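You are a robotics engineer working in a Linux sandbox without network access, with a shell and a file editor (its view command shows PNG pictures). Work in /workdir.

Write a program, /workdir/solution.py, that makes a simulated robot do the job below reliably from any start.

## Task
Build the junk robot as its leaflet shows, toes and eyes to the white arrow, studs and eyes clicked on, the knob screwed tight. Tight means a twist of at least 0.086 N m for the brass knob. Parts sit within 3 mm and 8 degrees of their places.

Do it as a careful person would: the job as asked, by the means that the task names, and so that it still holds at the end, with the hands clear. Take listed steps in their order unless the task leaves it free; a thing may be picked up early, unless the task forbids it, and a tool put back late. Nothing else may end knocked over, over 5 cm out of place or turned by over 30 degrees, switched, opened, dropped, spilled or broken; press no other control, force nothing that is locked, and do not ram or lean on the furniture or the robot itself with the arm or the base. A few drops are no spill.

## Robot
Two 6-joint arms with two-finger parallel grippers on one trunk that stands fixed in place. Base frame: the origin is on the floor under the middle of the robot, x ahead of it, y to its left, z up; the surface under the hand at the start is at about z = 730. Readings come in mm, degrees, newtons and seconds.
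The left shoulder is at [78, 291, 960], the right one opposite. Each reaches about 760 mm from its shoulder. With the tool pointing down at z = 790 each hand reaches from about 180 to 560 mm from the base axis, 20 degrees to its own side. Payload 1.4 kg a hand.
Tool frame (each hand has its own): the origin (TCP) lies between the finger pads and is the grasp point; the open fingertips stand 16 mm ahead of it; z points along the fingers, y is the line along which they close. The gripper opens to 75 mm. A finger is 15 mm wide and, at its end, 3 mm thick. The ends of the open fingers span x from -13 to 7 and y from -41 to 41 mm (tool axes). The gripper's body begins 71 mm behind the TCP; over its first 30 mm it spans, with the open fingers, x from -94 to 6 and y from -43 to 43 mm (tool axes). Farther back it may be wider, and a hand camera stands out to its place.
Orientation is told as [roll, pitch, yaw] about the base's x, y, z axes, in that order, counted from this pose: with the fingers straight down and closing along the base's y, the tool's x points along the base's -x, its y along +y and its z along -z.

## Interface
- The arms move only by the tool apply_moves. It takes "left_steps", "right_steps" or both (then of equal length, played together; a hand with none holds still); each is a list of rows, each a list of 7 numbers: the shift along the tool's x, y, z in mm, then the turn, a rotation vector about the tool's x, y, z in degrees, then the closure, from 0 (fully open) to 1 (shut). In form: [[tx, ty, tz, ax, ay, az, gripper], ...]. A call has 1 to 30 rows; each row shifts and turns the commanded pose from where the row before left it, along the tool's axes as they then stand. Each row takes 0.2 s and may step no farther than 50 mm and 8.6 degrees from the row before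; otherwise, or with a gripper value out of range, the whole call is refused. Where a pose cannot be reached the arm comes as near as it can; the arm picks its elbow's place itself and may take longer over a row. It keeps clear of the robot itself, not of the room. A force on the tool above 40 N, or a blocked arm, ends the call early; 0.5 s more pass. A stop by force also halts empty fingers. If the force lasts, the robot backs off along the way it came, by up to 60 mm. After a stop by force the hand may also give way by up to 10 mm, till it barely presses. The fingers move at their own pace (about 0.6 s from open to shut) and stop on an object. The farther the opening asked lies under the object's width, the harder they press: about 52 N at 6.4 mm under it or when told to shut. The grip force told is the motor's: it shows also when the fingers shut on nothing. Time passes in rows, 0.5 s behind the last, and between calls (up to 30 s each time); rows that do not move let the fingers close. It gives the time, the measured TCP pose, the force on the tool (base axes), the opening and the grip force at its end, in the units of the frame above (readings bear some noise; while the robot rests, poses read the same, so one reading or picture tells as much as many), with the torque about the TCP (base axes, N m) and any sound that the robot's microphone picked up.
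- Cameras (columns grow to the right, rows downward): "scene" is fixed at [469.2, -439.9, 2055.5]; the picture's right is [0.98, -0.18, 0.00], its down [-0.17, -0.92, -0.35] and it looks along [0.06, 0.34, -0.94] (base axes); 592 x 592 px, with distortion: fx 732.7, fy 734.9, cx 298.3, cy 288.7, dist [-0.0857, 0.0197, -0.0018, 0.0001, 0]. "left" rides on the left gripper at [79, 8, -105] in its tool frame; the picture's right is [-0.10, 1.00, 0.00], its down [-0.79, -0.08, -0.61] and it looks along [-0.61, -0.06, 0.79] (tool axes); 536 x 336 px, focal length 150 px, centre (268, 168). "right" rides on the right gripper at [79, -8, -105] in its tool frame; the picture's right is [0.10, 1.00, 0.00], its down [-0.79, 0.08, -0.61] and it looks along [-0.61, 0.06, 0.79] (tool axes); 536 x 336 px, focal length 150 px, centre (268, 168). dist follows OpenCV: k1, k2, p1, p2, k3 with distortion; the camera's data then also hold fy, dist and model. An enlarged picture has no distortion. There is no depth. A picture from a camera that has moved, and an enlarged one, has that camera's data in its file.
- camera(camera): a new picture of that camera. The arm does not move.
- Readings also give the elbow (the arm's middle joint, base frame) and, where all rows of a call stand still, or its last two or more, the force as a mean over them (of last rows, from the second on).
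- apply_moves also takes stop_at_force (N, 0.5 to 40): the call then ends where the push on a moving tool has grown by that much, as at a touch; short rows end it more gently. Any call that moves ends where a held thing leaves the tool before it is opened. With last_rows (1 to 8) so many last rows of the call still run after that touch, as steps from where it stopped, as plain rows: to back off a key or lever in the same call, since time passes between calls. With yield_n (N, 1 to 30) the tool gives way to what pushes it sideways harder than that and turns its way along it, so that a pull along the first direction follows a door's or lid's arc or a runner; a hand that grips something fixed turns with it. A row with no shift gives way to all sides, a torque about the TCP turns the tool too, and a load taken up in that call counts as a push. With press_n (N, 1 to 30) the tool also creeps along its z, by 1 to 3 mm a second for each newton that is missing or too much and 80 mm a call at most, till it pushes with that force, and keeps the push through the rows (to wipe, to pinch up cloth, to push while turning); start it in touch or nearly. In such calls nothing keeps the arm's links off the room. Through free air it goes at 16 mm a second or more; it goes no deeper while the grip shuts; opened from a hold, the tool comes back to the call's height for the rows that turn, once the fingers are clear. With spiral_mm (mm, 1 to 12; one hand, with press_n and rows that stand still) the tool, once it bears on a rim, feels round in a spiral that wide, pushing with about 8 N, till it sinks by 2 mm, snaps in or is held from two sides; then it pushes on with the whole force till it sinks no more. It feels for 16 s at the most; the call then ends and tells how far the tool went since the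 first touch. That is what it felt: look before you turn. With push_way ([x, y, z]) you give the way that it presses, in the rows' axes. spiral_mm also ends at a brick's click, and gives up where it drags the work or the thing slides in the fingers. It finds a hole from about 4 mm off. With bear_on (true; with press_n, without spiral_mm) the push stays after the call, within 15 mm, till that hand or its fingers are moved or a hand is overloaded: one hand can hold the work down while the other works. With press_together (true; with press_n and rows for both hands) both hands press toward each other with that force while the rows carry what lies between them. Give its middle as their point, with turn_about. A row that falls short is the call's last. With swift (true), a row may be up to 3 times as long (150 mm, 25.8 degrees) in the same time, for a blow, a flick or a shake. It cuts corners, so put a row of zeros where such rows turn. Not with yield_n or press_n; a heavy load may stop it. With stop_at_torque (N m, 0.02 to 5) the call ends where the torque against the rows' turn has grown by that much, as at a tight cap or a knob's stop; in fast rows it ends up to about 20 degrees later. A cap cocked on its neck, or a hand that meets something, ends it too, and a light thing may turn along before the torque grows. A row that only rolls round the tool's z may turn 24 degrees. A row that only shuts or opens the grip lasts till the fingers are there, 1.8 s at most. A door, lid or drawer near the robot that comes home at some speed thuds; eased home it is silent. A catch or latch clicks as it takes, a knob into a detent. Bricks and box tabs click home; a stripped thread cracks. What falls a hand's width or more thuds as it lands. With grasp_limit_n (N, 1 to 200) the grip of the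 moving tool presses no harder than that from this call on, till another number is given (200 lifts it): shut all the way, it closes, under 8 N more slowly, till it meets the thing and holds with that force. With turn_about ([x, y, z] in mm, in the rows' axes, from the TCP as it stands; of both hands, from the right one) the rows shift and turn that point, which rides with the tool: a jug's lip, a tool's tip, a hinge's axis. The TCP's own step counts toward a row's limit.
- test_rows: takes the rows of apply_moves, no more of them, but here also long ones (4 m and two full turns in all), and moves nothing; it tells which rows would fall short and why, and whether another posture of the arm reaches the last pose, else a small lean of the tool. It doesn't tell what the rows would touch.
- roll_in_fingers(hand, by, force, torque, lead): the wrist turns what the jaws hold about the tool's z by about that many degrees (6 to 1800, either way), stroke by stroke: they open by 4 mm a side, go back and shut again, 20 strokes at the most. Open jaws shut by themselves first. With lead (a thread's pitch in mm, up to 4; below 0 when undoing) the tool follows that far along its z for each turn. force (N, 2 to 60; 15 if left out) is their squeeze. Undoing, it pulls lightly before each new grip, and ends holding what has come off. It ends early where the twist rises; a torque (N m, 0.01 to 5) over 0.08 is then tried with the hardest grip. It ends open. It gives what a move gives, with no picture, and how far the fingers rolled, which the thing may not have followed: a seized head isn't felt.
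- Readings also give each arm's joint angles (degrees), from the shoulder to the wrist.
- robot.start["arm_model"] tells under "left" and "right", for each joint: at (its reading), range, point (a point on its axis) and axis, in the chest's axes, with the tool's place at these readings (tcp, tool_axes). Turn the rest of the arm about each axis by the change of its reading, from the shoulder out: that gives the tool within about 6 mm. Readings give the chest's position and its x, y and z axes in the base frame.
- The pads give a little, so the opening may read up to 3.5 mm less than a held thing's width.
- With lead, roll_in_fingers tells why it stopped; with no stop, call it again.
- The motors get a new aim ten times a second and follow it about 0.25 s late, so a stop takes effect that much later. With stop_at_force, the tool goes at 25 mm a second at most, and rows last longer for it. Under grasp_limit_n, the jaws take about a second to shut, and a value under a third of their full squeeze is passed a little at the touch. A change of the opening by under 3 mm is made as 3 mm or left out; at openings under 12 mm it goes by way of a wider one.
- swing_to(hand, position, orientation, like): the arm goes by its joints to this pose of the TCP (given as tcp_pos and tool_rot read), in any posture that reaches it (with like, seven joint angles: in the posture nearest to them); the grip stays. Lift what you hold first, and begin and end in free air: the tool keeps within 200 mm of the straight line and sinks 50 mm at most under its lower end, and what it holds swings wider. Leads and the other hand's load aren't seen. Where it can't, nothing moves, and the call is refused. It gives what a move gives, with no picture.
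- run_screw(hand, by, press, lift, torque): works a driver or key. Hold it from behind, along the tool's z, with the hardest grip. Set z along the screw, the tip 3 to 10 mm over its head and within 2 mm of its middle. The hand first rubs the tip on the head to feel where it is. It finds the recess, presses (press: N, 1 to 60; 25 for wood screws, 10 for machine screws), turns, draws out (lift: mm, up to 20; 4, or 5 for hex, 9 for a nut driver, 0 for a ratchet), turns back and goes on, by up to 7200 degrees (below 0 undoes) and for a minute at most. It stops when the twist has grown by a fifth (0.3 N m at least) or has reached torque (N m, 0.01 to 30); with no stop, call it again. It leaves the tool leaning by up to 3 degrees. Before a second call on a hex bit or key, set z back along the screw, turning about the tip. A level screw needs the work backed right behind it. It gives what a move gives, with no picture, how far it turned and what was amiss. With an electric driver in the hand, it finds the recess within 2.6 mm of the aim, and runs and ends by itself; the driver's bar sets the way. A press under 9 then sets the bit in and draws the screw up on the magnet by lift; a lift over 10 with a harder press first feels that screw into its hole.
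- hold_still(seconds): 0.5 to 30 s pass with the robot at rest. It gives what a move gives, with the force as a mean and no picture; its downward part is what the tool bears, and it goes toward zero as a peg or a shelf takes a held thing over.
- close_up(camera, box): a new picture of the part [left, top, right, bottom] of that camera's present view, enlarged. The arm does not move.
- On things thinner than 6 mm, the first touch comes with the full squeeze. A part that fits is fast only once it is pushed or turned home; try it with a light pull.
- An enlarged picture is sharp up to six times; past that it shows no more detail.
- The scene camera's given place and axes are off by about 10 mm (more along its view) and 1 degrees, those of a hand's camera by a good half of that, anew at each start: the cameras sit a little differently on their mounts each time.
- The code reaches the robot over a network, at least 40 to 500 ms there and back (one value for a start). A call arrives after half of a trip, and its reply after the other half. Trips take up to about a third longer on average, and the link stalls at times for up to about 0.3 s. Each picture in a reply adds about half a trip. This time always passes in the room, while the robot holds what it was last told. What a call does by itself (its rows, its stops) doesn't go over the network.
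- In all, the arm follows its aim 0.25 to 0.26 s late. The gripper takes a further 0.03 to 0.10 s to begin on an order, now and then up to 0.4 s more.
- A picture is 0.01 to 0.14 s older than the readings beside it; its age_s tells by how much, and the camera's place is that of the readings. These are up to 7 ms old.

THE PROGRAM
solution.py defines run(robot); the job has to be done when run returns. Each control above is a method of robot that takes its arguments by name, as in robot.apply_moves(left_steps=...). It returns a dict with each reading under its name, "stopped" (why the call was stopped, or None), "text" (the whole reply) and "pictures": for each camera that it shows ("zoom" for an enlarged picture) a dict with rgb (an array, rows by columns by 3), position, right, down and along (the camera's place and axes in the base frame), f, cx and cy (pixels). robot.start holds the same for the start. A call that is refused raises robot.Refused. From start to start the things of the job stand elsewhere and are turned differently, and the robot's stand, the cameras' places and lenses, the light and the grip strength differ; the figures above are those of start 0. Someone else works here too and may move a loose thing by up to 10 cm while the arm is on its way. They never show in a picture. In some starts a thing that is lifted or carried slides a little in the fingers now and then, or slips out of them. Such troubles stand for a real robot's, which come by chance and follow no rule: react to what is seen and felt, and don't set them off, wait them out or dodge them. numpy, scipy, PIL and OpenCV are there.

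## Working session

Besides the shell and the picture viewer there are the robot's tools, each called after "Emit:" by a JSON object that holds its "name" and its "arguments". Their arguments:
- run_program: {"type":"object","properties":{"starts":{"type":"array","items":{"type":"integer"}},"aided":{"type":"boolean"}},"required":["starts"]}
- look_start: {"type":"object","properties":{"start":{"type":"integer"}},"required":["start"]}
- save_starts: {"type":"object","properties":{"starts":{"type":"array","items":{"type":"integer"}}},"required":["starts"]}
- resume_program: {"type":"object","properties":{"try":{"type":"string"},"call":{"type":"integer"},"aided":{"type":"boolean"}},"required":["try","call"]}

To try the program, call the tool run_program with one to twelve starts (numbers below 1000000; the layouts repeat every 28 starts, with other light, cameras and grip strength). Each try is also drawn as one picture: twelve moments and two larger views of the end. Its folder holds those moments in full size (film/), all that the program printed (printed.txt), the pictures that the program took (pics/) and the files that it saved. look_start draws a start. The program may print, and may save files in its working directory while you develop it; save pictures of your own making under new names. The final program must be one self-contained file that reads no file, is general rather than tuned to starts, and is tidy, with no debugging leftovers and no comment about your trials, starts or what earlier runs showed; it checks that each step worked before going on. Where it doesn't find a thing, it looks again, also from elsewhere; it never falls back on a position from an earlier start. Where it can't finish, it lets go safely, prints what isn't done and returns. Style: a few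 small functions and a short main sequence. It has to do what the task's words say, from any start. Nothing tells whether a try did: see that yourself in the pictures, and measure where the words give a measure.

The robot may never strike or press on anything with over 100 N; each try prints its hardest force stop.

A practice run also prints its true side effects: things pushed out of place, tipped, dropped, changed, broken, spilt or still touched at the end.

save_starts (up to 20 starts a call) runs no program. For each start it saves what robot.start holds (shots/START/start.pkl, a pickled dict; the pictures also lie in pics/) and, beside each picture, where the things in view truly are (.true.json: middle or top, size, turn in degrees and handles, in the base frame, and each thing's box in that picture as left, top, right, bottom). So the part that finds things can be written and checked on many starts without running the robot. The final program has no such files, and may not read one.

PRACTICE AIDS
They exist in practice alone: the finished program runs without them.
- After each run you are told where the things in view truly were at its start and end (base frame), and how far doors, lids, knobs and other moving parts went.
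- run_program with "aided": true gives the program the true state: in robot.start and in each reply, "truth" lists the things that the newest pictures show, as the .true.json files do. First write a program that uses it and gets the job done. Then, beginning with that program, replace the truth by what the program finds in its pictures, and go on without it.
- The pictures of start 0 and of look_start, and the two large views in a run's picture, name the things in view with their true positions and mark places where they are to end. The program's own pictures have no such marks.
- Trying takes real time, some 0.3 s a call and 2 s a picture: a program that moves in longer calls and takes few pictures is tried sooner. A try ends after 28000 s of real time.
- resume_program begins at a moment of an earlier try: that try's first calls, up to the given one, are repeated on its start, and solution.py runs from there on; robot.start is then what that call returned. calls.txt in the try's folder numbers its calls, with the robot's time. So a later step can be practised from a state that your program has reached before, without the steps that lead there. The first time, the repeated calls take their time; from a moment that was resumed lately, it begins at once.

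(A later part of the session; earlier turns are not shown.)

```bash
cd /workdir; ls; ls dev dev/src; wc -l dev/src/*.py; cat solution.py
```

```text
dev
pics
runs
shots
solution.py
start0
tmp
dev:
__pycache__
aid.py
an1.py
an10.py
an2.py
an3.py
an4.py
an5.py
an6.py
an7.py
an8.py
an9.py
build.sh
col.py
dv.py
ed.py
fit0.py
k2.py
kin.py
lab.py
lint.py
main.py
models.py
mont.py
plot.py
rough.py
sh_all.py
sh_big.py
sh_finger.py
sh_x.py
show.py
src
t_find.py

dev/src:
1_geo.py
2_shape.py
3_parts.py
4_vision.py
6_arm.py
7_cell.py
8_find.py
9a_plan.py
9b_skill.py
   75 dev/src/1_geo.py
  127 dev/src/2_shape.py
   95 dev/src/3_parts.py
  165 dev/src/4_vision.py
  231 dev/src/6_arm.py
  175 dev/src/7_cell.py
  184 dev/src/8_find.py
  130 dev/src/9a_plan.py
  181 dev/src/9b_skill.py
 1363 total
import sys; sys.path.insert(0,'/workdir/dev')
from lab import *
def run(robot):
    cell=get_ready(begin(robot));seats=leaflet(cell);out={'looks':[]}
    for p in cell.resting():
        if p.shape is KNOB: p.T=shift([*p.centre[:2],742])
    out['scene']=[pack(cell.scene.view(p.centre,30)) for p in cell.resting() if p.shape in(KNOB,EYEBALL,HEAD)]
    for a in cell.arms:
        for p in cell.resting():
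            n=0
            for k in range(300*(p.shape in(KNOB,EYEBALL,HEAD))):
                c=p.centre;q=aiming(a,c,RANDOM.uniform(130,190),heading(c-a.shoulder)+RANDOM.uniform(-1.2,1.2),RANDOM.uniform(30,75)*DEG,RANDOM.uniform(10,35)*DEG)
                if leeway(q)<.03 or clearance(a.bodies(q),cell.fixed+cell.resting(),16)<16: continue
                travel(cell,a,q);w=locate_hand(cell,a,c);out['looks'].append((cell.resting().index(p),a.q,[pack(w),pack(a.camera.view(c,p.shape.radius*1.2))]));n+=1
                if n==3: break
        park(cell,a)
    nm={KNOB:'knob',EYEBALL:'eye',HEAD:'head'}
    out.update(board=cell.board.T,parts=[(nm.get(p.shape,'stud'),p.T,0) for p in cell.resting()],arms={a.side:(a.errors,a.mount) for a in cell.arms});pickle.dump(out,open('log.pkl','wb'))
    for s in seats[:7]:
        ckpt(cell,seats);mount(cell,s)
    ckpt(cell,seats)
```

```bash
cd /workdir/dev; cat src/1_geo.py src/2_shape.py src/3_parts.py
```

```text
"""Build the junk robot. Lengths are in mm, angles in radians, poses are 4 x 4 matrices."""
import cv2
import numpy as np
from scipy.linalg import block_diag
from scipy.spatial import ConvexHull
from scipy.spatial.transform import Rotation

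DEG = np.pi / 180
X, Y, Z = EYE = np.eye(3)
DOWN = np.diag([-1.0, 1.0, -1.0])
RANDOM = np.random.default_rng(0)


# ---------------------------------------------------------------- geometry

def norm(v):
    return np.sqrt(np.square(v).sum(-1))


def unit(v):
    return v / (norm(v)[..., None] + 1e-12)


def rot(v):
    return cv2.Rodrigues(np.asarray(v, float))[0]


def rotvec(R):
    return Rotation.from_matrix(R).as_rotvec()


def pose(R=EYE, p=(0, 0, 0)):
    T = np.eye(4)
    T[:3, :3], T[:3, 3] = R, p
    return T


def shift(p):
    return pose(EYE, p)


def inv(T):
    return pose(T[:3, :3].T, -T[:3, 3] @ T[:3, :3])


def apply(T, points):
    return np.asarray(points) @ T[:3, :3].T + T[:3, 3]


def about(centre, turn):
    """The motion that turns by a rotation vector about a point."""
    R = rot(turn)
    return pose(R, centre - R @ centre)


def twisted(T, x):
    """T shifted by x[:3] and turned about its own origin by x[3:]."""
    return pose(rot(x[3:]) @ T[:3, :3], T[:3, 3] + x[:3])


def twist(A, B):
    """The x for which twisted(A, x) is B."""
    return np.r_[B[:3, 3] - A[:3, 3], rotvec(B[:3, :3] @ A[:3, :3].T)]


def angle(a, b):
    return np.arccos(np.clip((unit(a) * unit(b)).sum(-1), -1, 1))


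def heading(v):
    return np.arctan2(v[1], v[0])


def wrap(a):
    return (a + np.pi) % (2 * np.pi) - np.pi
# ---------------------------------------------------------------- shapes

def lathe(*profile, at=(0, 0, 0), along=Z, sides=None):
    """Corners of a round piece with the profile (radius, height), ..."""
    sides = sides or 4 * int(2 * np.sqrt(round(max(r for r, h in profile))) + 1)
    t = np.arange(sides) * 2 * np.pi / sides
    ring = np.c_[np.cos(t), np.sin(t), 0 * t] @ rot(np.cross(Z, along) * np.pi / 2).T
    return np.vstack([r * ring + h * along for r, h in profile]) + at


def box(x, y, z, bevel=0.0):
    """Corners of a box with the given spans."""
    corners = np.array([[a, b, c] for a in x for b in y for c in z], float)
    inward = np.sign(corners.mean(0) - corners) * bevel
    return np.vstack([corners + inward * (1 - keep) for keep in EYE]) if bevel else corners


class Piece:
    """A convex solid of one colour."""

    def __init__(self, colour, corners):
        self.colour, self.hull = colour, ConvexHull(corners)
        self.corners = self.hull.points
        self.planes = np.unique(self.hull.equations.round(5), axis=0)
        self.centre = (self.corners.max(0) + self.corners.min(0)) / 2
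        self.half, self.radius = np.ptp(self.corners, axis=0) / 2, norm(self.corners - self.centre).max()

    def distance(self, points):
        return (points @ self.planes[:, :3].T + self.planes[:, 3]).max(1)

    def edges(self, step):
        """Rows of point, tangent and the normals of the two faces that meet there."""
        hull, normal = self.hull, self.hull.equations[:, :3]
        f, k = np.nonzero(hull.neighbors > np.arange(len(normal))[:, None])
        g = hull.neighbors[f, k]
        a, b = (self.corners[hull.simplices[f, (k + i) % 3]] for i in (1, 2))
        count = np.ceil(norm(b - a) / step).astype(int) * ((normal[f] * normal[g]).sum(1) < 1 - 1e-6)
        e = np.repeat(np.arange(len(f)), count)
        t = (np.arange(len(e)) - (np.cumsum(count) - count)[e] + 0.5) / count[e]
        return np.c_[a[e] + (b - a)[e] * t[:, None], unit(b - a)[e], normal[f[e]], normal[g[e]]]

    def skin(self, step):
        """Rows of point and normal, spread over the surface."""
        faces = self.corners[self.hull.simplices]
        area = norm(np.cross(faces[:, 1] - faces[:, 0], faces[:, 2] - faces[:, 0])) / 2
        f = RANDOM.choice(len(area), int(area.sum() / step ** 2) + 1, p=area / area.sum())
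        share = RANDOM.dirichlet([1, 1, 1], len(f))
        return np.c_[(faces[f] * share[..., None]).sum(1), self.hull.equations[f, :3]]


class Shape:
    """A union of convex pieces, with samples of its edges and its surface."""

    def __init__(self, *pieces, step=1.0, crease=0.5, berth=0.0):
        self.pieces, self.crease, self.berth = [Piece(*p) for p in pieces], crease, berth
        self.colours = np.array([COLOURS[p.colour] for p in self.pieces])
        self.edges = self.outside([p.edges(step) for p in self.pieces])
        self.skin = self.outside([p.skin(1.5 * step) for p in self.pieces])
        self.corners = np.vstack([p.corners for p in self.pieces])
        self.centre = (self.corners.max(0) + self.corners.min(0)) / 2
        self.radius = norm(self.corners - self.centre).max()
        points = np.vstack([self.edges[:, :3], self.skin[:, :3]])
        self.cloud = points[np.unique(points // (4 * step), axis=0, return_index=True)[1]]

    def outside(self, samples):
        rows = np.vstack([np.c_[s, np.full(len(s), k)] for k, s in enumerate(samples)])
        for piece in self.pieces:
            rows = rows[piece.distance(rows[:, :3]) > -0.02]
        return RANDOM.permutation(rows)

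    def hides(self, eye, rays, lengths):
        """Which of the rays from the eye meet the shape before their end."""
        hidden = np.zeros(len(rays), bool)
        for piece in self.pieces:
            i = np.flatnonzero(passes(eye, rays, lengths, piece.centre, piece.radius) & ~hidden)
            if len(i):
                slope = rays[i] @ piece.planes[:, :3].T + 1e-12
                t = -(piece.planes[:, :3] @ eye + piece.planes[:, 3] + 0.04) / slope
                enter, leave = np.where(slope < 0, t, -1e9).max(1), np.where(slope > 0, t, 1e9).min(1)
                hidden[i] = (enter < leave) & (enter < lengths[i]) & (enter > 0)
        return hidden


def passes(eye, rays, lengths, centre, radius):
    t = rays @ (centre - eye)
    return ((centre - eye) @ (centre - eye) - t * t < radius ** 2) & (t - radius < lengths) & (t + radius > 0)


class Body:
    """A shape (or a camera) at a pose, which is None while unknown. It moves along with its carrier."""

    def __init__(self, shape, T):
        self.shape, self.local, self.carrier = shape, T, None

    @property
    def T(self):
        return self.carrier.T @ self.local if self.carrier else self.local

    @T.setter
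    def T(self, T):
        self.local = inv(self.carrier.T) @ T if self.carrier else T

    @property
    def centre(self):
        return apply(self.T, self.shape.centre)

    def attach(self, carrier):
        T, self.carrier = self.T, carrier
        self.T = T

    def rides(self, other):
        return self is other or bool(self.carrier) and self.carrier.rides(other)


def clearance(movers, obstacles, enough=15.0):
    """The least distance between two sets of bodies, less their berths; never more than enough."""
    centres = np.array([b.centre for b in obstacles])
    radii = np.array([b.shape.radius + b.shape.berth for b in obstacles])
    for a in movers:
        for n in np.flatnonzero(norm(centres - a.centre) - radii < a.shape.radius + a.shape.berth + enough):
            small, large = sorted((a, obstacles[n]), key=lambda b: b.shape.radius)
            points, berth = apply(inv(large.T) @ small.T, small.shape.cloud), small.shape.berth + large.shape.berth
            for piece in large.shape.pieces:
                near = points[(abs(points - piece.centre) < piece.half + enough + berth).all(1)]
                if len(near):
                    enough = min(enough, piece.distance(near).min() - berth)
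    return enough
# Red over green and blue over green (as logarithms, the board being neutral), their slack, least and most brightness.
COLOURS = {"teal": (-0.45, -0.03, 0.07, -1.4, -0.1), "steel": (0.02, -0.04, 0.06, -1.2, 0.8),
           "brass": (0.2, -0.62, 0.06, -1.3, 0.7), "copper": (0.5, -0.45, 0.06, -1.3, 0.6),
           "blue": (-0.36, 0.38, 0.1, -1.4, 0.3), "iron": (0.08, -0.055, 0.035, -1.4, -0.4),
           "white": (0.035, -0.065, 0.025, -0.6, 0.8), "cream": (0.05, -0.13, 0.025, -0.9, 0.7),
           "wood": (0.18, -0.27, 0.04, -1.0, 0.5), "red": (0.82, -0.04, 0.08, -1.5, 0.2),
           "dark": (0, 0, 9, -9, -0.6), "finger": (0.02, -0.04, 0.1, -9, -0.3), "any": (0, 0, 9, -9, 9)}


class Kind(Shape):
    """A sort of part. Its origin is the mouth of its hole, its z runs up the hole, its front is -y.

    rests: the ways in which it can lie; grips: where the fingers can take it, as (point, width, bearings of closing).
    """

    def __init__(self, name, *pieces, rests=(0, 90, 180), grips=(), plain=True, ends_alike=False):
        super().__init__(*pieces)
        self.name, self.grips, self.plain, self.ends_alike = name, grips, plain, ends_alike
        self.rests = [rot(np.multiply(r if np.ndim(r) else r * Y, DEG)) for r in rests]


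def bore(radius, height):
    return "dark", lathe((radius, -0.1), (radius, height + 0.1), sides=16)


def peg(colour, radius, start, end, **where):
    return colour, lathe((radius, start), (radius, end - 1.5), (radius - 1, end), sides=12, **where)


def cog(colour, radius, hole):
    tooth = np.array([[x, s * w, z] for x, w in ((radius - 3.3, 1.9), (radius, 1.05)) for s in (1, -1) for z in (0, 2.95)])
    return [(colour, lathe((8, 1), (8, 11.2), (7.2, 12))), (colour, lathe((radius - 2.8, 0), (radius - 2.8, 3))),
            bore(hole, 12), *[(colour, tooth @ rot(Z * k * np.pi / 7)) for k in range(14)]]


ALL_ROUND = None
STAND = Kind("iron stand", ("iron", lathe((62, 0), (62, 7.7), (54.8, 15.9))),
             ("white", [[x, y, z] for x, y in ((-7.1, -40), (7.1, -40), (0, -50.2)) for z in (15.9, 16.1)]),
             *[peg("steel", 3, 15, 98.2, at=(x, 0, 0)) for x in (-19, 19)],
             rests=[0], grips=[((0, 0, 45), 44, [0])], plain=False)
SHOE = Kind("copper shoe", ("copper", lathe((11.6, 0), (12, 0.4), (12, 11.2), (11.1, 12.1))),
            ("copper", np.vstack([box((-11.5, 11.5), (-15, -7), (0, 10), 1.4)] + [
                lathe((8.5, 0), (10.5, 2), (10.5, 8.5), (9.1, 10), at=(x, -22.9, 0)) for x in (-1.8, 1.8)])),
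            bore(3.3, 12.1), rests=(0, 90, -90, 180), plain=False,
            grips=[((0, -12, 6), 24, [0]), ((0, 0, 6), 24, [-20, 20])])
REEL = Kind("red reel", ("red", lathe((12.35, 1), (12.35, 31))), ("wood", lathe((12.95, 0), (12.95, 2.5))),
            ("wood", lathe((12.95, 29.5), (12.95, 32))), bore(3.3, 32),
            rests=(0, 90), grips=[((0, 0, 20), 26, ALL_ROUND)], ends_alike=True)
CHINA = Kind("china bead", ("cream", lathe((8.05, 0), (10.55, 2), (10.95, 5), (10.95, 9), (10.55, 12), (8.05, 14))),
             ("any", bore(3.3, 14)[1]), rests=(0, 90), grips=[((0, 0, 7), 22, ALL_ROUND)], ends_alike=True)
TIN = Kind("tea tin", ("teal", box((-36.9, 36.9), (-22, 22), (0, 61))),
           ("steel", box((-37.9, 37.9), (-22.9, 22.9), (60.1, 69.9), 1)), peg("steel", 3, 68, 164.4),
           peg("brass", 2.5, 20, 37, at=(0, 0, 42), along=-Y),
           *[peg("brass", 2.5, 35, 57, at=(0, 0, 49), along=s * X) for s in (1, -1)],
           *[peg("brass", 2.5, 68, 77, at=(x, 0, 0)) for x in (-29, 29)],
           rests=(0, 90 * X, -75 * X), grips=[((0, 0, 110), 6, ALL_ROUND)], plain=False)
STUD = Kind("shoulder stud", ("brass", lathe((7.45, 0), (7.45, 7.9), (6.5, 9.9), (3.8, 11.5), (0.5, 12))), bore(2.8, 5),
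            grips=[((0, 0, 5), 15, ALL_ROUND)])
COG = Kind("red cog", *cog("red", 16, 2.8), rests=(0, 135, 180), grips=[((0, 0, 8), 16, ALL_ROUND)])
LIMB = Kind("spring arm", ("brass", lathe((7.9, 0), (8.7, 0.8), (8.7, 11.2), (7.9, 12))),
            ("any", lathe((4.6, 7), (4.6, 56), at=(0, 0, 6), along=-Y)), bore(2.8, 12),
            ("brass", box((-8.2, 8.2), (-64, -55.2), (0, 12), 0.8)),
            *[("brass", box((s * 8, s * 5.3), (-76, -63), (1.8, 10.2), 0.6)) for s in (1, -1)],
            rests=(0, 90), grips=[((0, 0, 6), 17.4, [-30, 0, 30]), ((0, -63, 6), 16.4, [0])], plain=False, ends_alike=True)
COLLAR = Kind("collar cog", *cog("brass", 16.95, 3.3), rests=(0, 135, 180), grips=[((0, 0, 8), 16, ALL_ROUND)])
HEAD = Kind("spice tin", ("cream", box((-25, 25), (-18, 18), (0, 36), 0.4)), ("any", bore(3.3, 36)[1]),
            *[peg("brass", 2.5, 17, 25, at=(x, 0, 23), along=-Y) for x in (-12.5, 12.5)],
            rests=(0, 90, -90, 180, -90 * X), grips=[((0, 0, 22), 50, [0]), ((0, 0, 30), 36, [90])], plain=False)
EYEBALL = Kind("eye", ("white", lathe((8.5, 0), (9.5, 1), (9.5, 9), (8.5, 10))),
               ("dark", lathe((4.7, 9), (4.7, 10.2), (1, 11))), bore(2.8, 5), grips=[((0, 0, 5), 19, ALL_ROUND)])
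DOME = Kind("bell dome", ("copper", lathe((21.95, 0), (21.95, 9.9), (18.75, 16.3), (12.95, 20.6), (5, 22))), bore(3.3, 22),
            rests=(0, 180), grips=[((0, 0, 6), 44, ALL_ROUND)])
BLUE = Kind("blue bead", ("blue", lathe((7.05, 0), (8.7, 1.6), (9.45, 4.5), (9.45, 9.5), (8.7, 12.4), (7.05, 14))),
            bore(3.3, 14), rests=(0, 90), grips=[((0, 0, 7), 19, ALL_ROUND)], ends_alike=True)
KNOB = Kind("brass knob", ("brass", lathe((13, 6), (13, 15), (8, 18), (0.5, 19.5))), ("brass", lathe((7, 0), (7, 7))),
            bore(3.3, 5), rests=(0, 45, 90, 165), grips=[((0, 0, 11), 26, ALL_ROUND)])

FINGER = Shape(("finger", [[6, 0, 16], [-7, 0, 16], [5, 2.8, 16], [-6, 1.5, 16],
                           [6, 1.8, -60], [-74.3, 1.8, -60], [5, 16.3, -60], [-73.3, 3.3, -60]]),
               ("finger", [[5, 3, -2], [-15, 1.5, -2], [5.3, 3.7, -2], [4.8, 28, -60], [5, 3, -60], [-70, 3, -60]]),
               ("finger", [[x, y, z] for x, z, thick in ((-45, -27, 3), (-95, -60, 8), (-95, -70, 8), (-20, -62, 26),
                                                         (5, -70, 28), (0, -27, 5)) for y in (2, thick)]),
               crease=-1)
HAND = Shape(("finger", box((-95, 7), (-44, 44), (-101, -69))),
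             ("finger", box((-76, -12), (-32, 32), (-200, -100), 8)), step=3, berth=5)
LENS = Shape(("finger", box((-12, 12), (-12, 12), (-16, 0))), step=1, berth=9)
STALK = Shape(("finger", box((-15, 65), (-10, 10), (-122, -104))), step=2, berth=5)
WRIST = Shape(("finger", box((-32, 106), (-40, 40), (-35, 85), 12)), step=3, berth=8)
FOREARM = Shape(("finger", box((-35, 280), (-40, 40), (-10, 95), 15)), step=4, berth=8)
UPPER_ARM = Shape(("finger", box((-35, 35), (-42, 42), (-35, 300), 15)), step=4, berth=8)
BOARD = Shape(("any", box((-250, 250), (-165, 165), (-12, 0))), step=4)
TABLE = Shape(("any", box((-900, 900), (-900, 900), (-90, -12))), step=50)
SURROUNDS = Shape(("any", [[x, y, z] for x in (-270, 330) for y, z in ((185, -12), (400, -12), (260, 290))]),
                  ("any", box((420, 900), (-900, 900), (-12, 900))), step=50, berth=5)
TRUNK = Shape(("finger", box((-200, 135), (-400, 400), (800, 900))), step=20, berth=8)
```

```bash
cd /workdir/dev; cat src/4_vision.py src/6_arm.py
```

```text
# ---------------------------------------------------------------- fitting shapes to pictures

class View:
    """An enlarged picture and the camera that took it."""

    def __init__(self, picture, camera):
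        self.rgb, self.f, self.camera = picture["rgb"], picture["f"], camera
        self.middle = np.array([picture["cx"], picture["cy"]]) - 0.5
        self.size = np.array(self.rgb.shape[1::-1])
        self.smooth = cv2.GaussianBlur(self.rgb.astype(np.float32), (0, 0), 0.7)

    def pixels(self, points):
        c = apply(inv(self.camera.T), points)
        return c[..., :2] / np.maximum(c[..., 2:], 1) * self.f + self.middle

    def colours(self, pixels):
        return cv2.remap(self.smooth, pixels.astype(np.float32), None, cv2.INTER_LINEAR,
                         borderMode=cv2.BORDER_REPLICATE) * self.camera.gain

    def inside(self, pixels, margin=3):
        return ((pixels > margin) & (pixels < self.size - 1 - margin)).all(-1)

    def covers(self, body):
        depth = apply(inv(self.camera.T), body.centre)[2] - body.shape.radius
        return depth < 10 or self.inside(self.pixels(body.centre), -1.5 * self.f * body.shape.radius / depth)


def tints(rgb):
    red, green, blue = np.moveaxis(np.log(rgb + 12), -1, 0)
    return red - green, blue - green, (red + green + blue) / 3 - np.float32(np.log(140))


def likeness(tint, colour):
    """From 0 to 1, how well tints go with an entry of COLOURS; glare may have paled them."""
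    (a, b, light), (red, blue, slack, least, most) = tint, colour
    depth = np.clip((a * red + b * blue) / (red ** 2 + blue ** 2 + 1e-9), 0.9 - 6 * np.minimum(slack, 0.06), 1.3)
    off = ((a - depth * red) ** 2 + (b - depth * blue) ** 2) / slack ** 2
    return np.exp(-0.5 * (off + ((light - np.clip(light, least, most)) / 0.15) ** 2))


def visible(eye, points, bodies):
    """Which points none of the bodies hide from the eye."""
    rays, lengths, seen = unit(points - eye), norm(points - eye), np.ones(len(points), bool)
    for body in bodies:
        i = np.flatnonzero(passes(eye, rays, lengths, body.centre, body.shape.radius) & seen)
        if len(i):
            seen[i] = ~body.shape.hides(apply(inv(body.T), eye), rays[i] @ body.T[:3, :3], lengths[i])
    return seen


def outline(view, body, others, most=250):
    """Points on a body's visible outline and creases: place, pixel, outward direction, piece."""
    eye, rows, R = view.camera.T[:3, 3], body.shape.edges, body.T[:3, :3]
    back = unit(apply(inv(body.T), eye) - rows[:, :3])
    f, g = (back * rows[:, 6:9]).sum(1), (back * rows[:, 9:12]).sum(1)
    sharp = (rows[:, 6:9] * rows[:, 9:12]).sum(1) < body.shape.crease
    rows = rows[(f * g < 0) | ((f > 0.15) & (g > 0.15) & sharp)]
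    points = apply(body.T, rows[:, :3])
    pixels = view.pixels(points)
    i = np.flatnonzero(view.inside(pixels))
    i = i[np.sort(np.unique(pixels[i] // 2 @ [1, 4096], return_index=True)[1])[:2 * most]]
    i = i[visible(eye, points[i], {body, *others})][:most]
    rows, points, pixels = rows[i], points[i], pixels[i]
    across = unit(view.pixels(points + 0.01 * rows[:, 3:6] @ R.T) - pixels)[:, ::-1] * [1, -1]
    out = view.pixels(points + 0.01 * (rows[:, 6:9] + rows[:, 9:12]) @ R.T) - pixels
    return points, pixels, across * np.sign((out * across).sum(1))[:, None], rows[:, -1].astype(int)


def contrast(a, b):
    """How much two colours differ; shading counts little."""
    d = a - b
    grey = d.mean(-1, keepdims=True)
    return norm(2 * (d - grey) + 0.6 * grey)


def edges_near(view, pixels, across, paint, reach):
    """Edges of the picture across each outline point: which point, offset in pixels, strength."""
    line = pixels[:, None] + across[:, None] * np.arange(-reach - 2, reach + 3)[:, None]
    side = across[:, None, ::-1] * [1, -1]
    left, right = view.colours(line - side), view.colours(line + side)
    colour = (left + right) / 2
    slope = np.maximum(contrast(colour[:, 2:], colour[:, :-2]) - contrast(left, right)[:, 1:-1], 0)
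    a, b, c = slope[:, :-2], slope[:, 1:-1], slope[:, 2:]
    level = b / (colour[:, 2:-2].mean(2) + 25)
    i, k = np.nonzero((b >= a) & (b > c) & (level > 0.02))
    offset = k - reach + (a - c)[i, k] / (2 * (a - 2 * b + c)[i, k])
    inner, outer = (likeness(tints(colour[i, k + n]), paint[i].T) if len(i) else 0 for n in (0, 4))
    vivid = norm(paint[i, :2]) > 0.25
    level = level[i, k] * (0.25 + 0.75 * inner) * (1 - 0.5 * outer * vivid)
    return i, offset, level / (level + 0.06) * (0.7 + 0.3 * inner)


def search(J, i, offset, strength, reach, covariance):
    """The change of poses, drawn from their spread, that lays most outline points on edges."""
    table = np.zeros((len(J), 2 * reach + 3), np.float32)
    table[i, np.rint(offset).astype(int) + reach + 1] = strength ** 2
    some = RANDOM.permutation(len(J))[:200]
    tries = RANDOM.standard_normal((1000, J.shape[1])) @ np.linalg.cholesky(covariance).T
    for blur in np.maximum(reach / np.array([4, 6, 9, 13, 20]), 0.8):
        wide = cv2.GaussianBlur(cv2.dilate(table[some], np.ones((1, 2 * int(blur) + 1))), (0, 1), blur)
        wide[:, [0, -1]] = 0
        column = np.clip(np.rint(tries @ J[some].T).astype(int) + reach + 1, 0, 2 * reach + 2)
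        best = tries[np.argsort(-wide[np.arange(len(some)), column].sum(1))[:50]]
        a, b, c = best[RANDOM.integers(0, 50, (3, 950))]
        tries = np.vstack([best, a + 0.4 * (b - c)])
    return best[0]


def fit(views, bodies, free, others=(), reaches=(12, 5, 3)):
    """Move the free bodies and cameras until the outlines of the bodies lie on the pictures' edges.

    free gives for each the spread of its shift and turn. Returns each body's share of matched outline.
    """
    covariance = block_diag(*[np.diag(np.square(s)) if np.ndim(s) == 1 else s for s in free.values()])
    prior, x = np.linalg.inv(covariance), np.zeros(len(covariance))
    before = [(b.local @ inv(b.T), b.T) for b in free]
    for reach in reaches:
        found, total = [], 0
        for view in views:
            for n, body in enumerate(bodies):
                points, pixels, across, piece = outline(view, body, [*bodies, *others]) if view.covers(body) else [[]] * 4
                if len(points) < 4:
                    continue
                c = apply(inv(view.camera.T), points)
                g = np.c_[across, -(across * c[:, :2]).sum(1) / c[:, 2]] * view.f / c[:, 2:] @ view.camera.T[:3, :3].T
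                J = np.hstack([np.c_[g, np.cross(points - b.T[:3, 3], g)] * (body.rides(b) - (b is view.camera))
                               for b in free])
                i, offset, strength = edges_near(view, pixels, across, body.shape.colours[piece], reach)
                found.append((J, np.full(len(J), n), i + total, offset, strength))
                total += len(J)
        if not found:
            return np.zeros(len(bodies))
        J, owner, i, offset, strength = map(np.concatenate, zip(*found))
        step = search(J, i, offset, strength, reach, covariance) if reach == reaches[0] > 6 else 0 * x
        for blur in np.geomspace(max(reach / 5, 1), max(reach / 12, 0.7), 6):
            pull = strength ** 2 * np.exp(-0.5 * ((offset - (J @ step)[i]) / blur) ** 2)
            weight = np.bincount(i, pull, total)
            aim = np.bincount(i, pull * offset, total) / (weight + 1e-12)
            weight = weight / (weight + 0.15)
            A = J.T * weight / (2 * blur) ** 2
            step = np.linalg.solve(A @ J + prior, A @ aim - prior @ x)
        x += step
        for b, (to_carrier, T), change in zip(free, before, x.reshape(-1, 6)):
            b.local = to_carrier @ twisted(T, change)
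    return np.bincount(owner, weight, len(bodies)) / (np.bincount(owner, minlength=len(bodies)) + 5)


def surface(view, body, others, most=300):
    """Colours seen on a body's visible surface, and the piece of each."""
    eye, rows = view.camera.T[:3, 3], body.shape.skin
    rows = rows[(unit(apply(inv(body.T), eye) - rows[:, :3]) * rows[:, 3:6]).sum(1) > 0.25]
    rows = rows[view.inside(view.pixels(apply(body.T, rows[:, :3])))][:most]
    rows = rows[visible(eye, apply(body.T, rows[:, :3]), {body, *others})]
    if not len(rows):
        return np.zeros((0, 3)), np.zeros(0, int)
    return view.colours(view.pixels(apply(body.T, rows[None, :, :3])))[0], rows[:, -1].astype(int)


def colour_match(views, body, others):
    """From 0 to 1, how well the pictures show a body's colours where it is thought to be."""
    colours, piece = map(np.concatenate, zip(*[surface(view, body, others) for view in views]))
    names = np.array([p.colour for p in body.shape.pieces])[piece]
    like = likeness(tints(colours), body.shape.colours[piece].T)
    groups = [like[names == name] for name in set(names) - {"any"}]
    return sum(g.sum() / np.sqrt(len(g)) for g in groups) / (sum(np.sqrt(len(g)) for g in groups) + 0.5)
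# ---------------------------------------------------------------- the arms

LINKS = ((Z, (0, 0, 0)), (Y, (20, 0, 0)), (Y, (0, 0, 264)), (Y, (245, 0, 60)), (Z, (74, 0, 0)), (X, (0, 0, 0)))
FLANGE = pose(rot(Y * np.pi / 2), (166.35, 0, -44.05))
LOWEST = np.array([-135, -80, -54, -80, -81, -111]) * DEG
HIGHEST = np.array([135, 110, 79, 81, 81, 111]) * DEG
FRICTION = np.array([0.3, 1.4, 1.1, 1.0, 0.9, 0.75]) * DEG
BREAKAWAY = np.array([0.7, 2.6, 2.1, 1.7, 1.3, 1.4]) * DEG


def frames(q):
    """The poses of an arm's links and, last, of its tool, seen from its shoulder."""
    chain = [np.eye(4)]
    for (axis, offset), turn in zip(LINKS, q):
        chain.append(chain[-1] @ pose(rot(axis * turn), offset))
    return chain[1:] + [chain[-1] @ FLANGE]


def joints(T):
    """The joint angles for a tool pose seen from the shoulder; not numbers where it is out of reach."""
    x, y, z, p = T[:3].T
    wrist = p - 166.35 * z - 44.05 * x
    swing = heading(wrist)
    wrist, y, z = np.array([wrist, y, z]) @ rot(Z * swing)
    pitch, aside = np.arctan2(-z[2], z[0]), np.arcsin(np.clip(z[1], -1, 1))
    y = y @ rot(Y * pitch) @ rot(Z * aside)
    out, up = wrist[0] - 20 - 74 * np.cos(pitch), wrist[2] + 74 * np.sin(pitch)
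    upper, fore, span = 264, np.hypot(245, 60), np.hypot(out, up)
    if not upper - fore < span < upper + fore:
        return np.full(6, np.nan)
    shoulder = np.arctan2(out, up) - np.arccos((upper ** 2 + span ** 2 - fore ** 2) / (2 * upper * span))
    elbow = np.arctan2(245, -60) - np.arccos((upper ** 2 + fore ** 2 - span ** 2) / (2 * upper * fore))
    return np.array([swing, shoulder, elbow, pitch - shoulder - elbow, aside, np.arctan2(y[2], y[1])])


def levers(q):
    """The lever in metres with which the hand's weight bears on each joint."""
    pitch = q[1] + q[2] + q[3]
    wrist = (0.074 + 0.09 * np.cos(q[4])) * np.cos(pitch)
    elbow = wrist / 2 + 0.252 * np.cos(q[1] + q[2] - 0.24)
    return np.array([0, elbow + 0.4 * np.sin(q[1]), elbow, wrist, -0.09 * np.sin(q[4]) * np.sin(pitch), 0])


def leeway(q):
    """How far the joints are from their limits; below zero where they cannot be taken."""
    return np.nan_to_num(min((q - LOWEST).min(), (HIGHEST - q).min()), nan=-1)


class Camera(Body):
    def __init__(self, robot, name):
        self.robot, self.name, self.data = robot, name, robot.start["pictures"][name]
        axes = Rotation.from_matrix(np.array([self.data[k] for k in ("right", "down", "along")]).T)
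        super().__init__(None, pose(axes.as_matrix(), self.data["position"]))
        self.size, self.gain = np.array(self.data["rgb"].shape[1::-1]), np.ones(3, np.float32)

    def pixels(self, points):
        c = apply(inv(self.T), points)
        u = c[..., :2] / np.maximum(c[..., 2:], 1)
        u = u * (1 + self.data.get("dist", [0])[0] * np.minimum(norm(u), 1)[..., None] ** 2)
        return u * self.data["f"] + [self.data["cx"], self.data["cy"]]

    def zoom(self, middle, half):
        half = self.size * np.clip(np.max(half / self.size), 1 / 12, 1 / 2)
        middle = np.clip(middle, half, self.size - half)
        corners = [int(round(v)) for v in (*(middle - half), *(middle + half))]
        return View(self.robot.close_up(camera=self.name, box=corners)["pictures"]["zoom"], self)

    def view(self, centre, radius):
        """A picture of what lies within a radius of a point."""
        pixels = self.pixels(centre + radius * np.vstack([self.T[:3, :2].T, -self.T[:3, :2].T]))
        return self.zoom(pixels.mean(0), np.ptp(pixels, axis=0) / 2)


class Arm:
    """One arm: its readings, what it was told, and how its true pose differs from the one read."""

    def __init__(self, robot, side, crew):
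        self.robot, self.side, self.crew, self.sign = robot, side, crew, 1 if side == "left" else -1
        self.shoulder, self.camera = np.array([60.0, 300 * self.sign, 960]), Camera(robot, side)
        self.errors, self.bias, self.sightings = np.zeros(21), np.zeros(6), []
        self.lead, self.breakaway = np.array([-FRICTION, FRICTION]), np.array([BREAKAWAY, BREAKAWAY])
        self.held, self.opening = None, 75.0
        self.mount = inv(shift(self.shoulder) @ self.pose_read(robot.start)) @ self.camera.T
        self.read(robot.start)
        self.told = self.q

    def pose_read(self, reply):
        R = Rotation.from_euler("xyz", reply[self.side + "_tool_rot"], degrees=True).as_matrix() @ DOWN
        return pose(R, reply[self.side + "_tcp_pos"] - self.shoulder)

    def read(self, reply):
        self.q, self.gap = joints(self.pose_read(reply)), reply[self.side + "_finger_gap"]
        self.force = np.array(reply[self.side + "_contact_force"])
        self.refresh()

    def refresh(self):
        self.camera.T = self.tool(self.q) @ self.mount

    @property
    def T(self):
        return self.camera.T @ inv(self.mount)

    @property
    def hold(self):
        """The pose of the held part in the tool's frame."""
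        return self.mount @ self.held.local

    def believe_camera(self):
        """Take the camera's fitted pose as true for the postures near this one."""
        self.bias = self.bias + np.nan_to_num(self.solve(self.T) - self.q).clip(-0.1, 0.1)

    def links(self, q, errors=None):
        e = self.errors if errors is None else errors
        q = q + e[3:9] + (self.bias if errors is None else 0)
        chain = shift(self.shoulder + e[:3]) @ frames(q + e[9:15] * levers(q))
        chain[-1] = chain[-1] @ pose(rot(e[18:]), e[15:18])
        return chain

    def tool(self, q):
        """Where the tool truly is when the joints read q."""
        return self.links(q)[-1]

    def solve(self, T):
        """What the joints read when the tool truly is at T."""
        e = self.errors
        q = joints(shift(-self.shoulder - e[:3]) @ T @ inv(pose(rot(e[18:]), e[15:18])))
        return q - e[9:15] * levers(q) - e[3:9] - self.bias

    def fingers(self, T, gap):
        return [Body(FINGER, T @ pose(np.diag([1, s, 1]), Y * s * gap / 2)) for s in (1, -1)]

    def hand(self, T, gap):
        return self.fingers(T, gap) + [Body(HAND, T), Body(STALK, T), Body(LENS, T @ self.mount)]

    def bodies(self, q=None, gap=None, laden=True):
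        chain = self.links(self.q if q is None else q)
        load = [Body(self.held.shape, chain[-1] @ self.hold)] if self.held and laden else []
        return self.hand(chain[-1], gap or self.gap) + load + [Body(WRIST, chain[3]), Body(FOREARM, chain[2])]

    def call(self, control, **arguments):
        reply = getattr(self.robot, control)(**arguments)
        for arm in self.crew:
            arm.read(reply)
        return reply

    def resync(self):
        """Make the commanded pose known again: it becomes the pose read."""
        self.told, T = self.q, frames(self.q)[-1]
        turn = Rotation.from_matrix(T[:3, :3] @ DOWN).as_euler("xyz", degrees=True)
        self.call("swing_to", hand=self.side, position=(T[:3, 3] + self.shoulder).tolist(), orientation=turn.tolist())

    def play(self, commands, **options):
        """Send joint commands, one a row."""
        for first in range(0, len(commands), 30):
            chunk = commands[first:first + 30]
            poses = [frames(q)[-1] for q in (self.told, *chunk)]
            steps = [inv(a) @ b for a, b in zip(poses, poses[1:])]
            rows = [np.r_[s[:3, 3], rotvec(s[:3, :3]) / DEG, 1 - self.opening / 75].tolist() for s in steps]
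            reply = self.call("apply_moves", **{self.side + "_steps": rows}, **options)
            self.told = chunk[-1]
            if reply["stopped"]:
                log("STOP", reply["text"][:300])
                self.resync()
                break
        return reply

    def glide(self, way, pace=30.0, free=True, **options):
        """Go through joint waypoints at pace mm a row, leading each joint by its friction."""
        path = [self.q]
        for q in way:
            d = abs(q - path[-1])
            lengths = [twist(frames(a)[-1], frames(a + (q - path[-1]) / 20)[-1]) for a in np.linspace(path[-1], q, 4)]
            rows = max(max(norm(t[:3]), norm(t[3:]) * 300) for t in lengths) * 20 / pace
            path += list(np.linspace(path[-1], q, int(max(rows, d.max() * 150 / pace)) + 2)[1:])
        path, sense, turned = np.array(path), np.zeros(6), self.q
        commands = []
        for n in range(1, len(path)):
            ahead = np.where(abs(path[n] - turned) > 0.1 * DEG, np.sign(path[n] - turned), 0)
            sense, turned = np.where(ahead, ahead, sense), np.where(ahead, path[n], turned)
            lead = self.lead.mean(0) + sense * np.ptp(self.lead, axis=0) / 2
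            if n == 1 or abs(lead - (commands[-1] - path[n - 1])).max() > DEG:
                commands.append(path[n - 1] + (self.lead.mean(0) + lead) / 2)
            commands.append(path[n] + lead)
        reply = self.play(commands + [commands[-1]] * 2 + [path[-1] + self.lead.mean(0)], **options)
        if free and not reply["stopped"]:
            miss = np.clip(path[-1] - self.q, -0.6 * DEG, 0.6 * DEG)
            self.lead += 0.5 * miss * [sense < 0, sense > 0]
            self.lead = np.clip(self.lead * [[-1], [1]], 0.1 * FRICTION, 2.2 * FRICTION) * [[-1], [1]]
        return reply

    def line(self, T, spacing=15.0):
        """Joint waypoints for a straight way of the tool."""
        x = twist(self.T, T)
        count = int(max(norm(x[:3]), norm(x[3:]) * 150) / spacing) + 1
        return [self.solve(twisted(self.T, x * (n + 1) / count)) for n in range(count)]

    def nudge(self, change):
        """Turn joints by a fraction of a degree, each with a short pulse past its friction."""
        before, side, sense = self.q, (change > 0).astype(int), np.sign(change)
        rest = before + self.lead.mean(0)
        self.play([rest + sense * self.breakaway[side, range(6)] + 2 * np.clip(change, -0.8 * DEG, 0.8 * DEG), rest + change])
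        self.breakaway[side, range(6)] += np.clip(1.2 * sense * (change - (self.q - before)), -0.4 * DEG, 0.3 * DEG)
        self.breakaway = np.clip(self.breakaway, 0.4 * BREAKAWAY, 1.7 * BREAKAWAY)

    def sway(self, point):
        """How a point that rides with the tool moves with each joint."""
        chain = self.links(self.q)
        return np.array([np.cross(T[:3, :3] @ axis, point - T[:3, 3]) for T, (axis, _) in zip(chain, LINKS)]).T

    def trim(self, goal, point, axis, across, along):
        """Nudge the tool until a point (in the tool's frame) is where the goal has it, within the two tolerances."""
        W = (EYE - np.outer(axis, axis)) / across + np.outer(axis, axis) / along
        for n in range(14):
            miss = W @ (apply(goal, point) - apply(self.T, point))
            if norm(miss) < 1:
                log("  trim", n, np.linalg.solve(W, miss))
                return True
            J, choices = W @ self.sway(apply(self.T, point)), []
            for used, price in (([3, 4], 0), ([1, 3, 4], 0.6), ([2, 3, 4], 0.6)):
                change = np.zeros(6)
                change[used] = np.linalg.solve(J[:, used].T @ J[:, used] + 200 * np.eye(len(used)), J[:, used].T @ miss)
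                choices.append((norm(J @ change - miss) ** 2 + 200 * change @ change + price, change))
            change = min(choices, key=lambda c: c[0])[1]
            self.nudge(change * (norm(J.T) * abs(change) > 0.4))
        log("  trim failed", np.linalg.solve(W, miss))
        return False

    def grip(self, opening, **options):
        self.opening = float(np.clip(opening, 0, 75))
        return self.play([self.told], **options)
```

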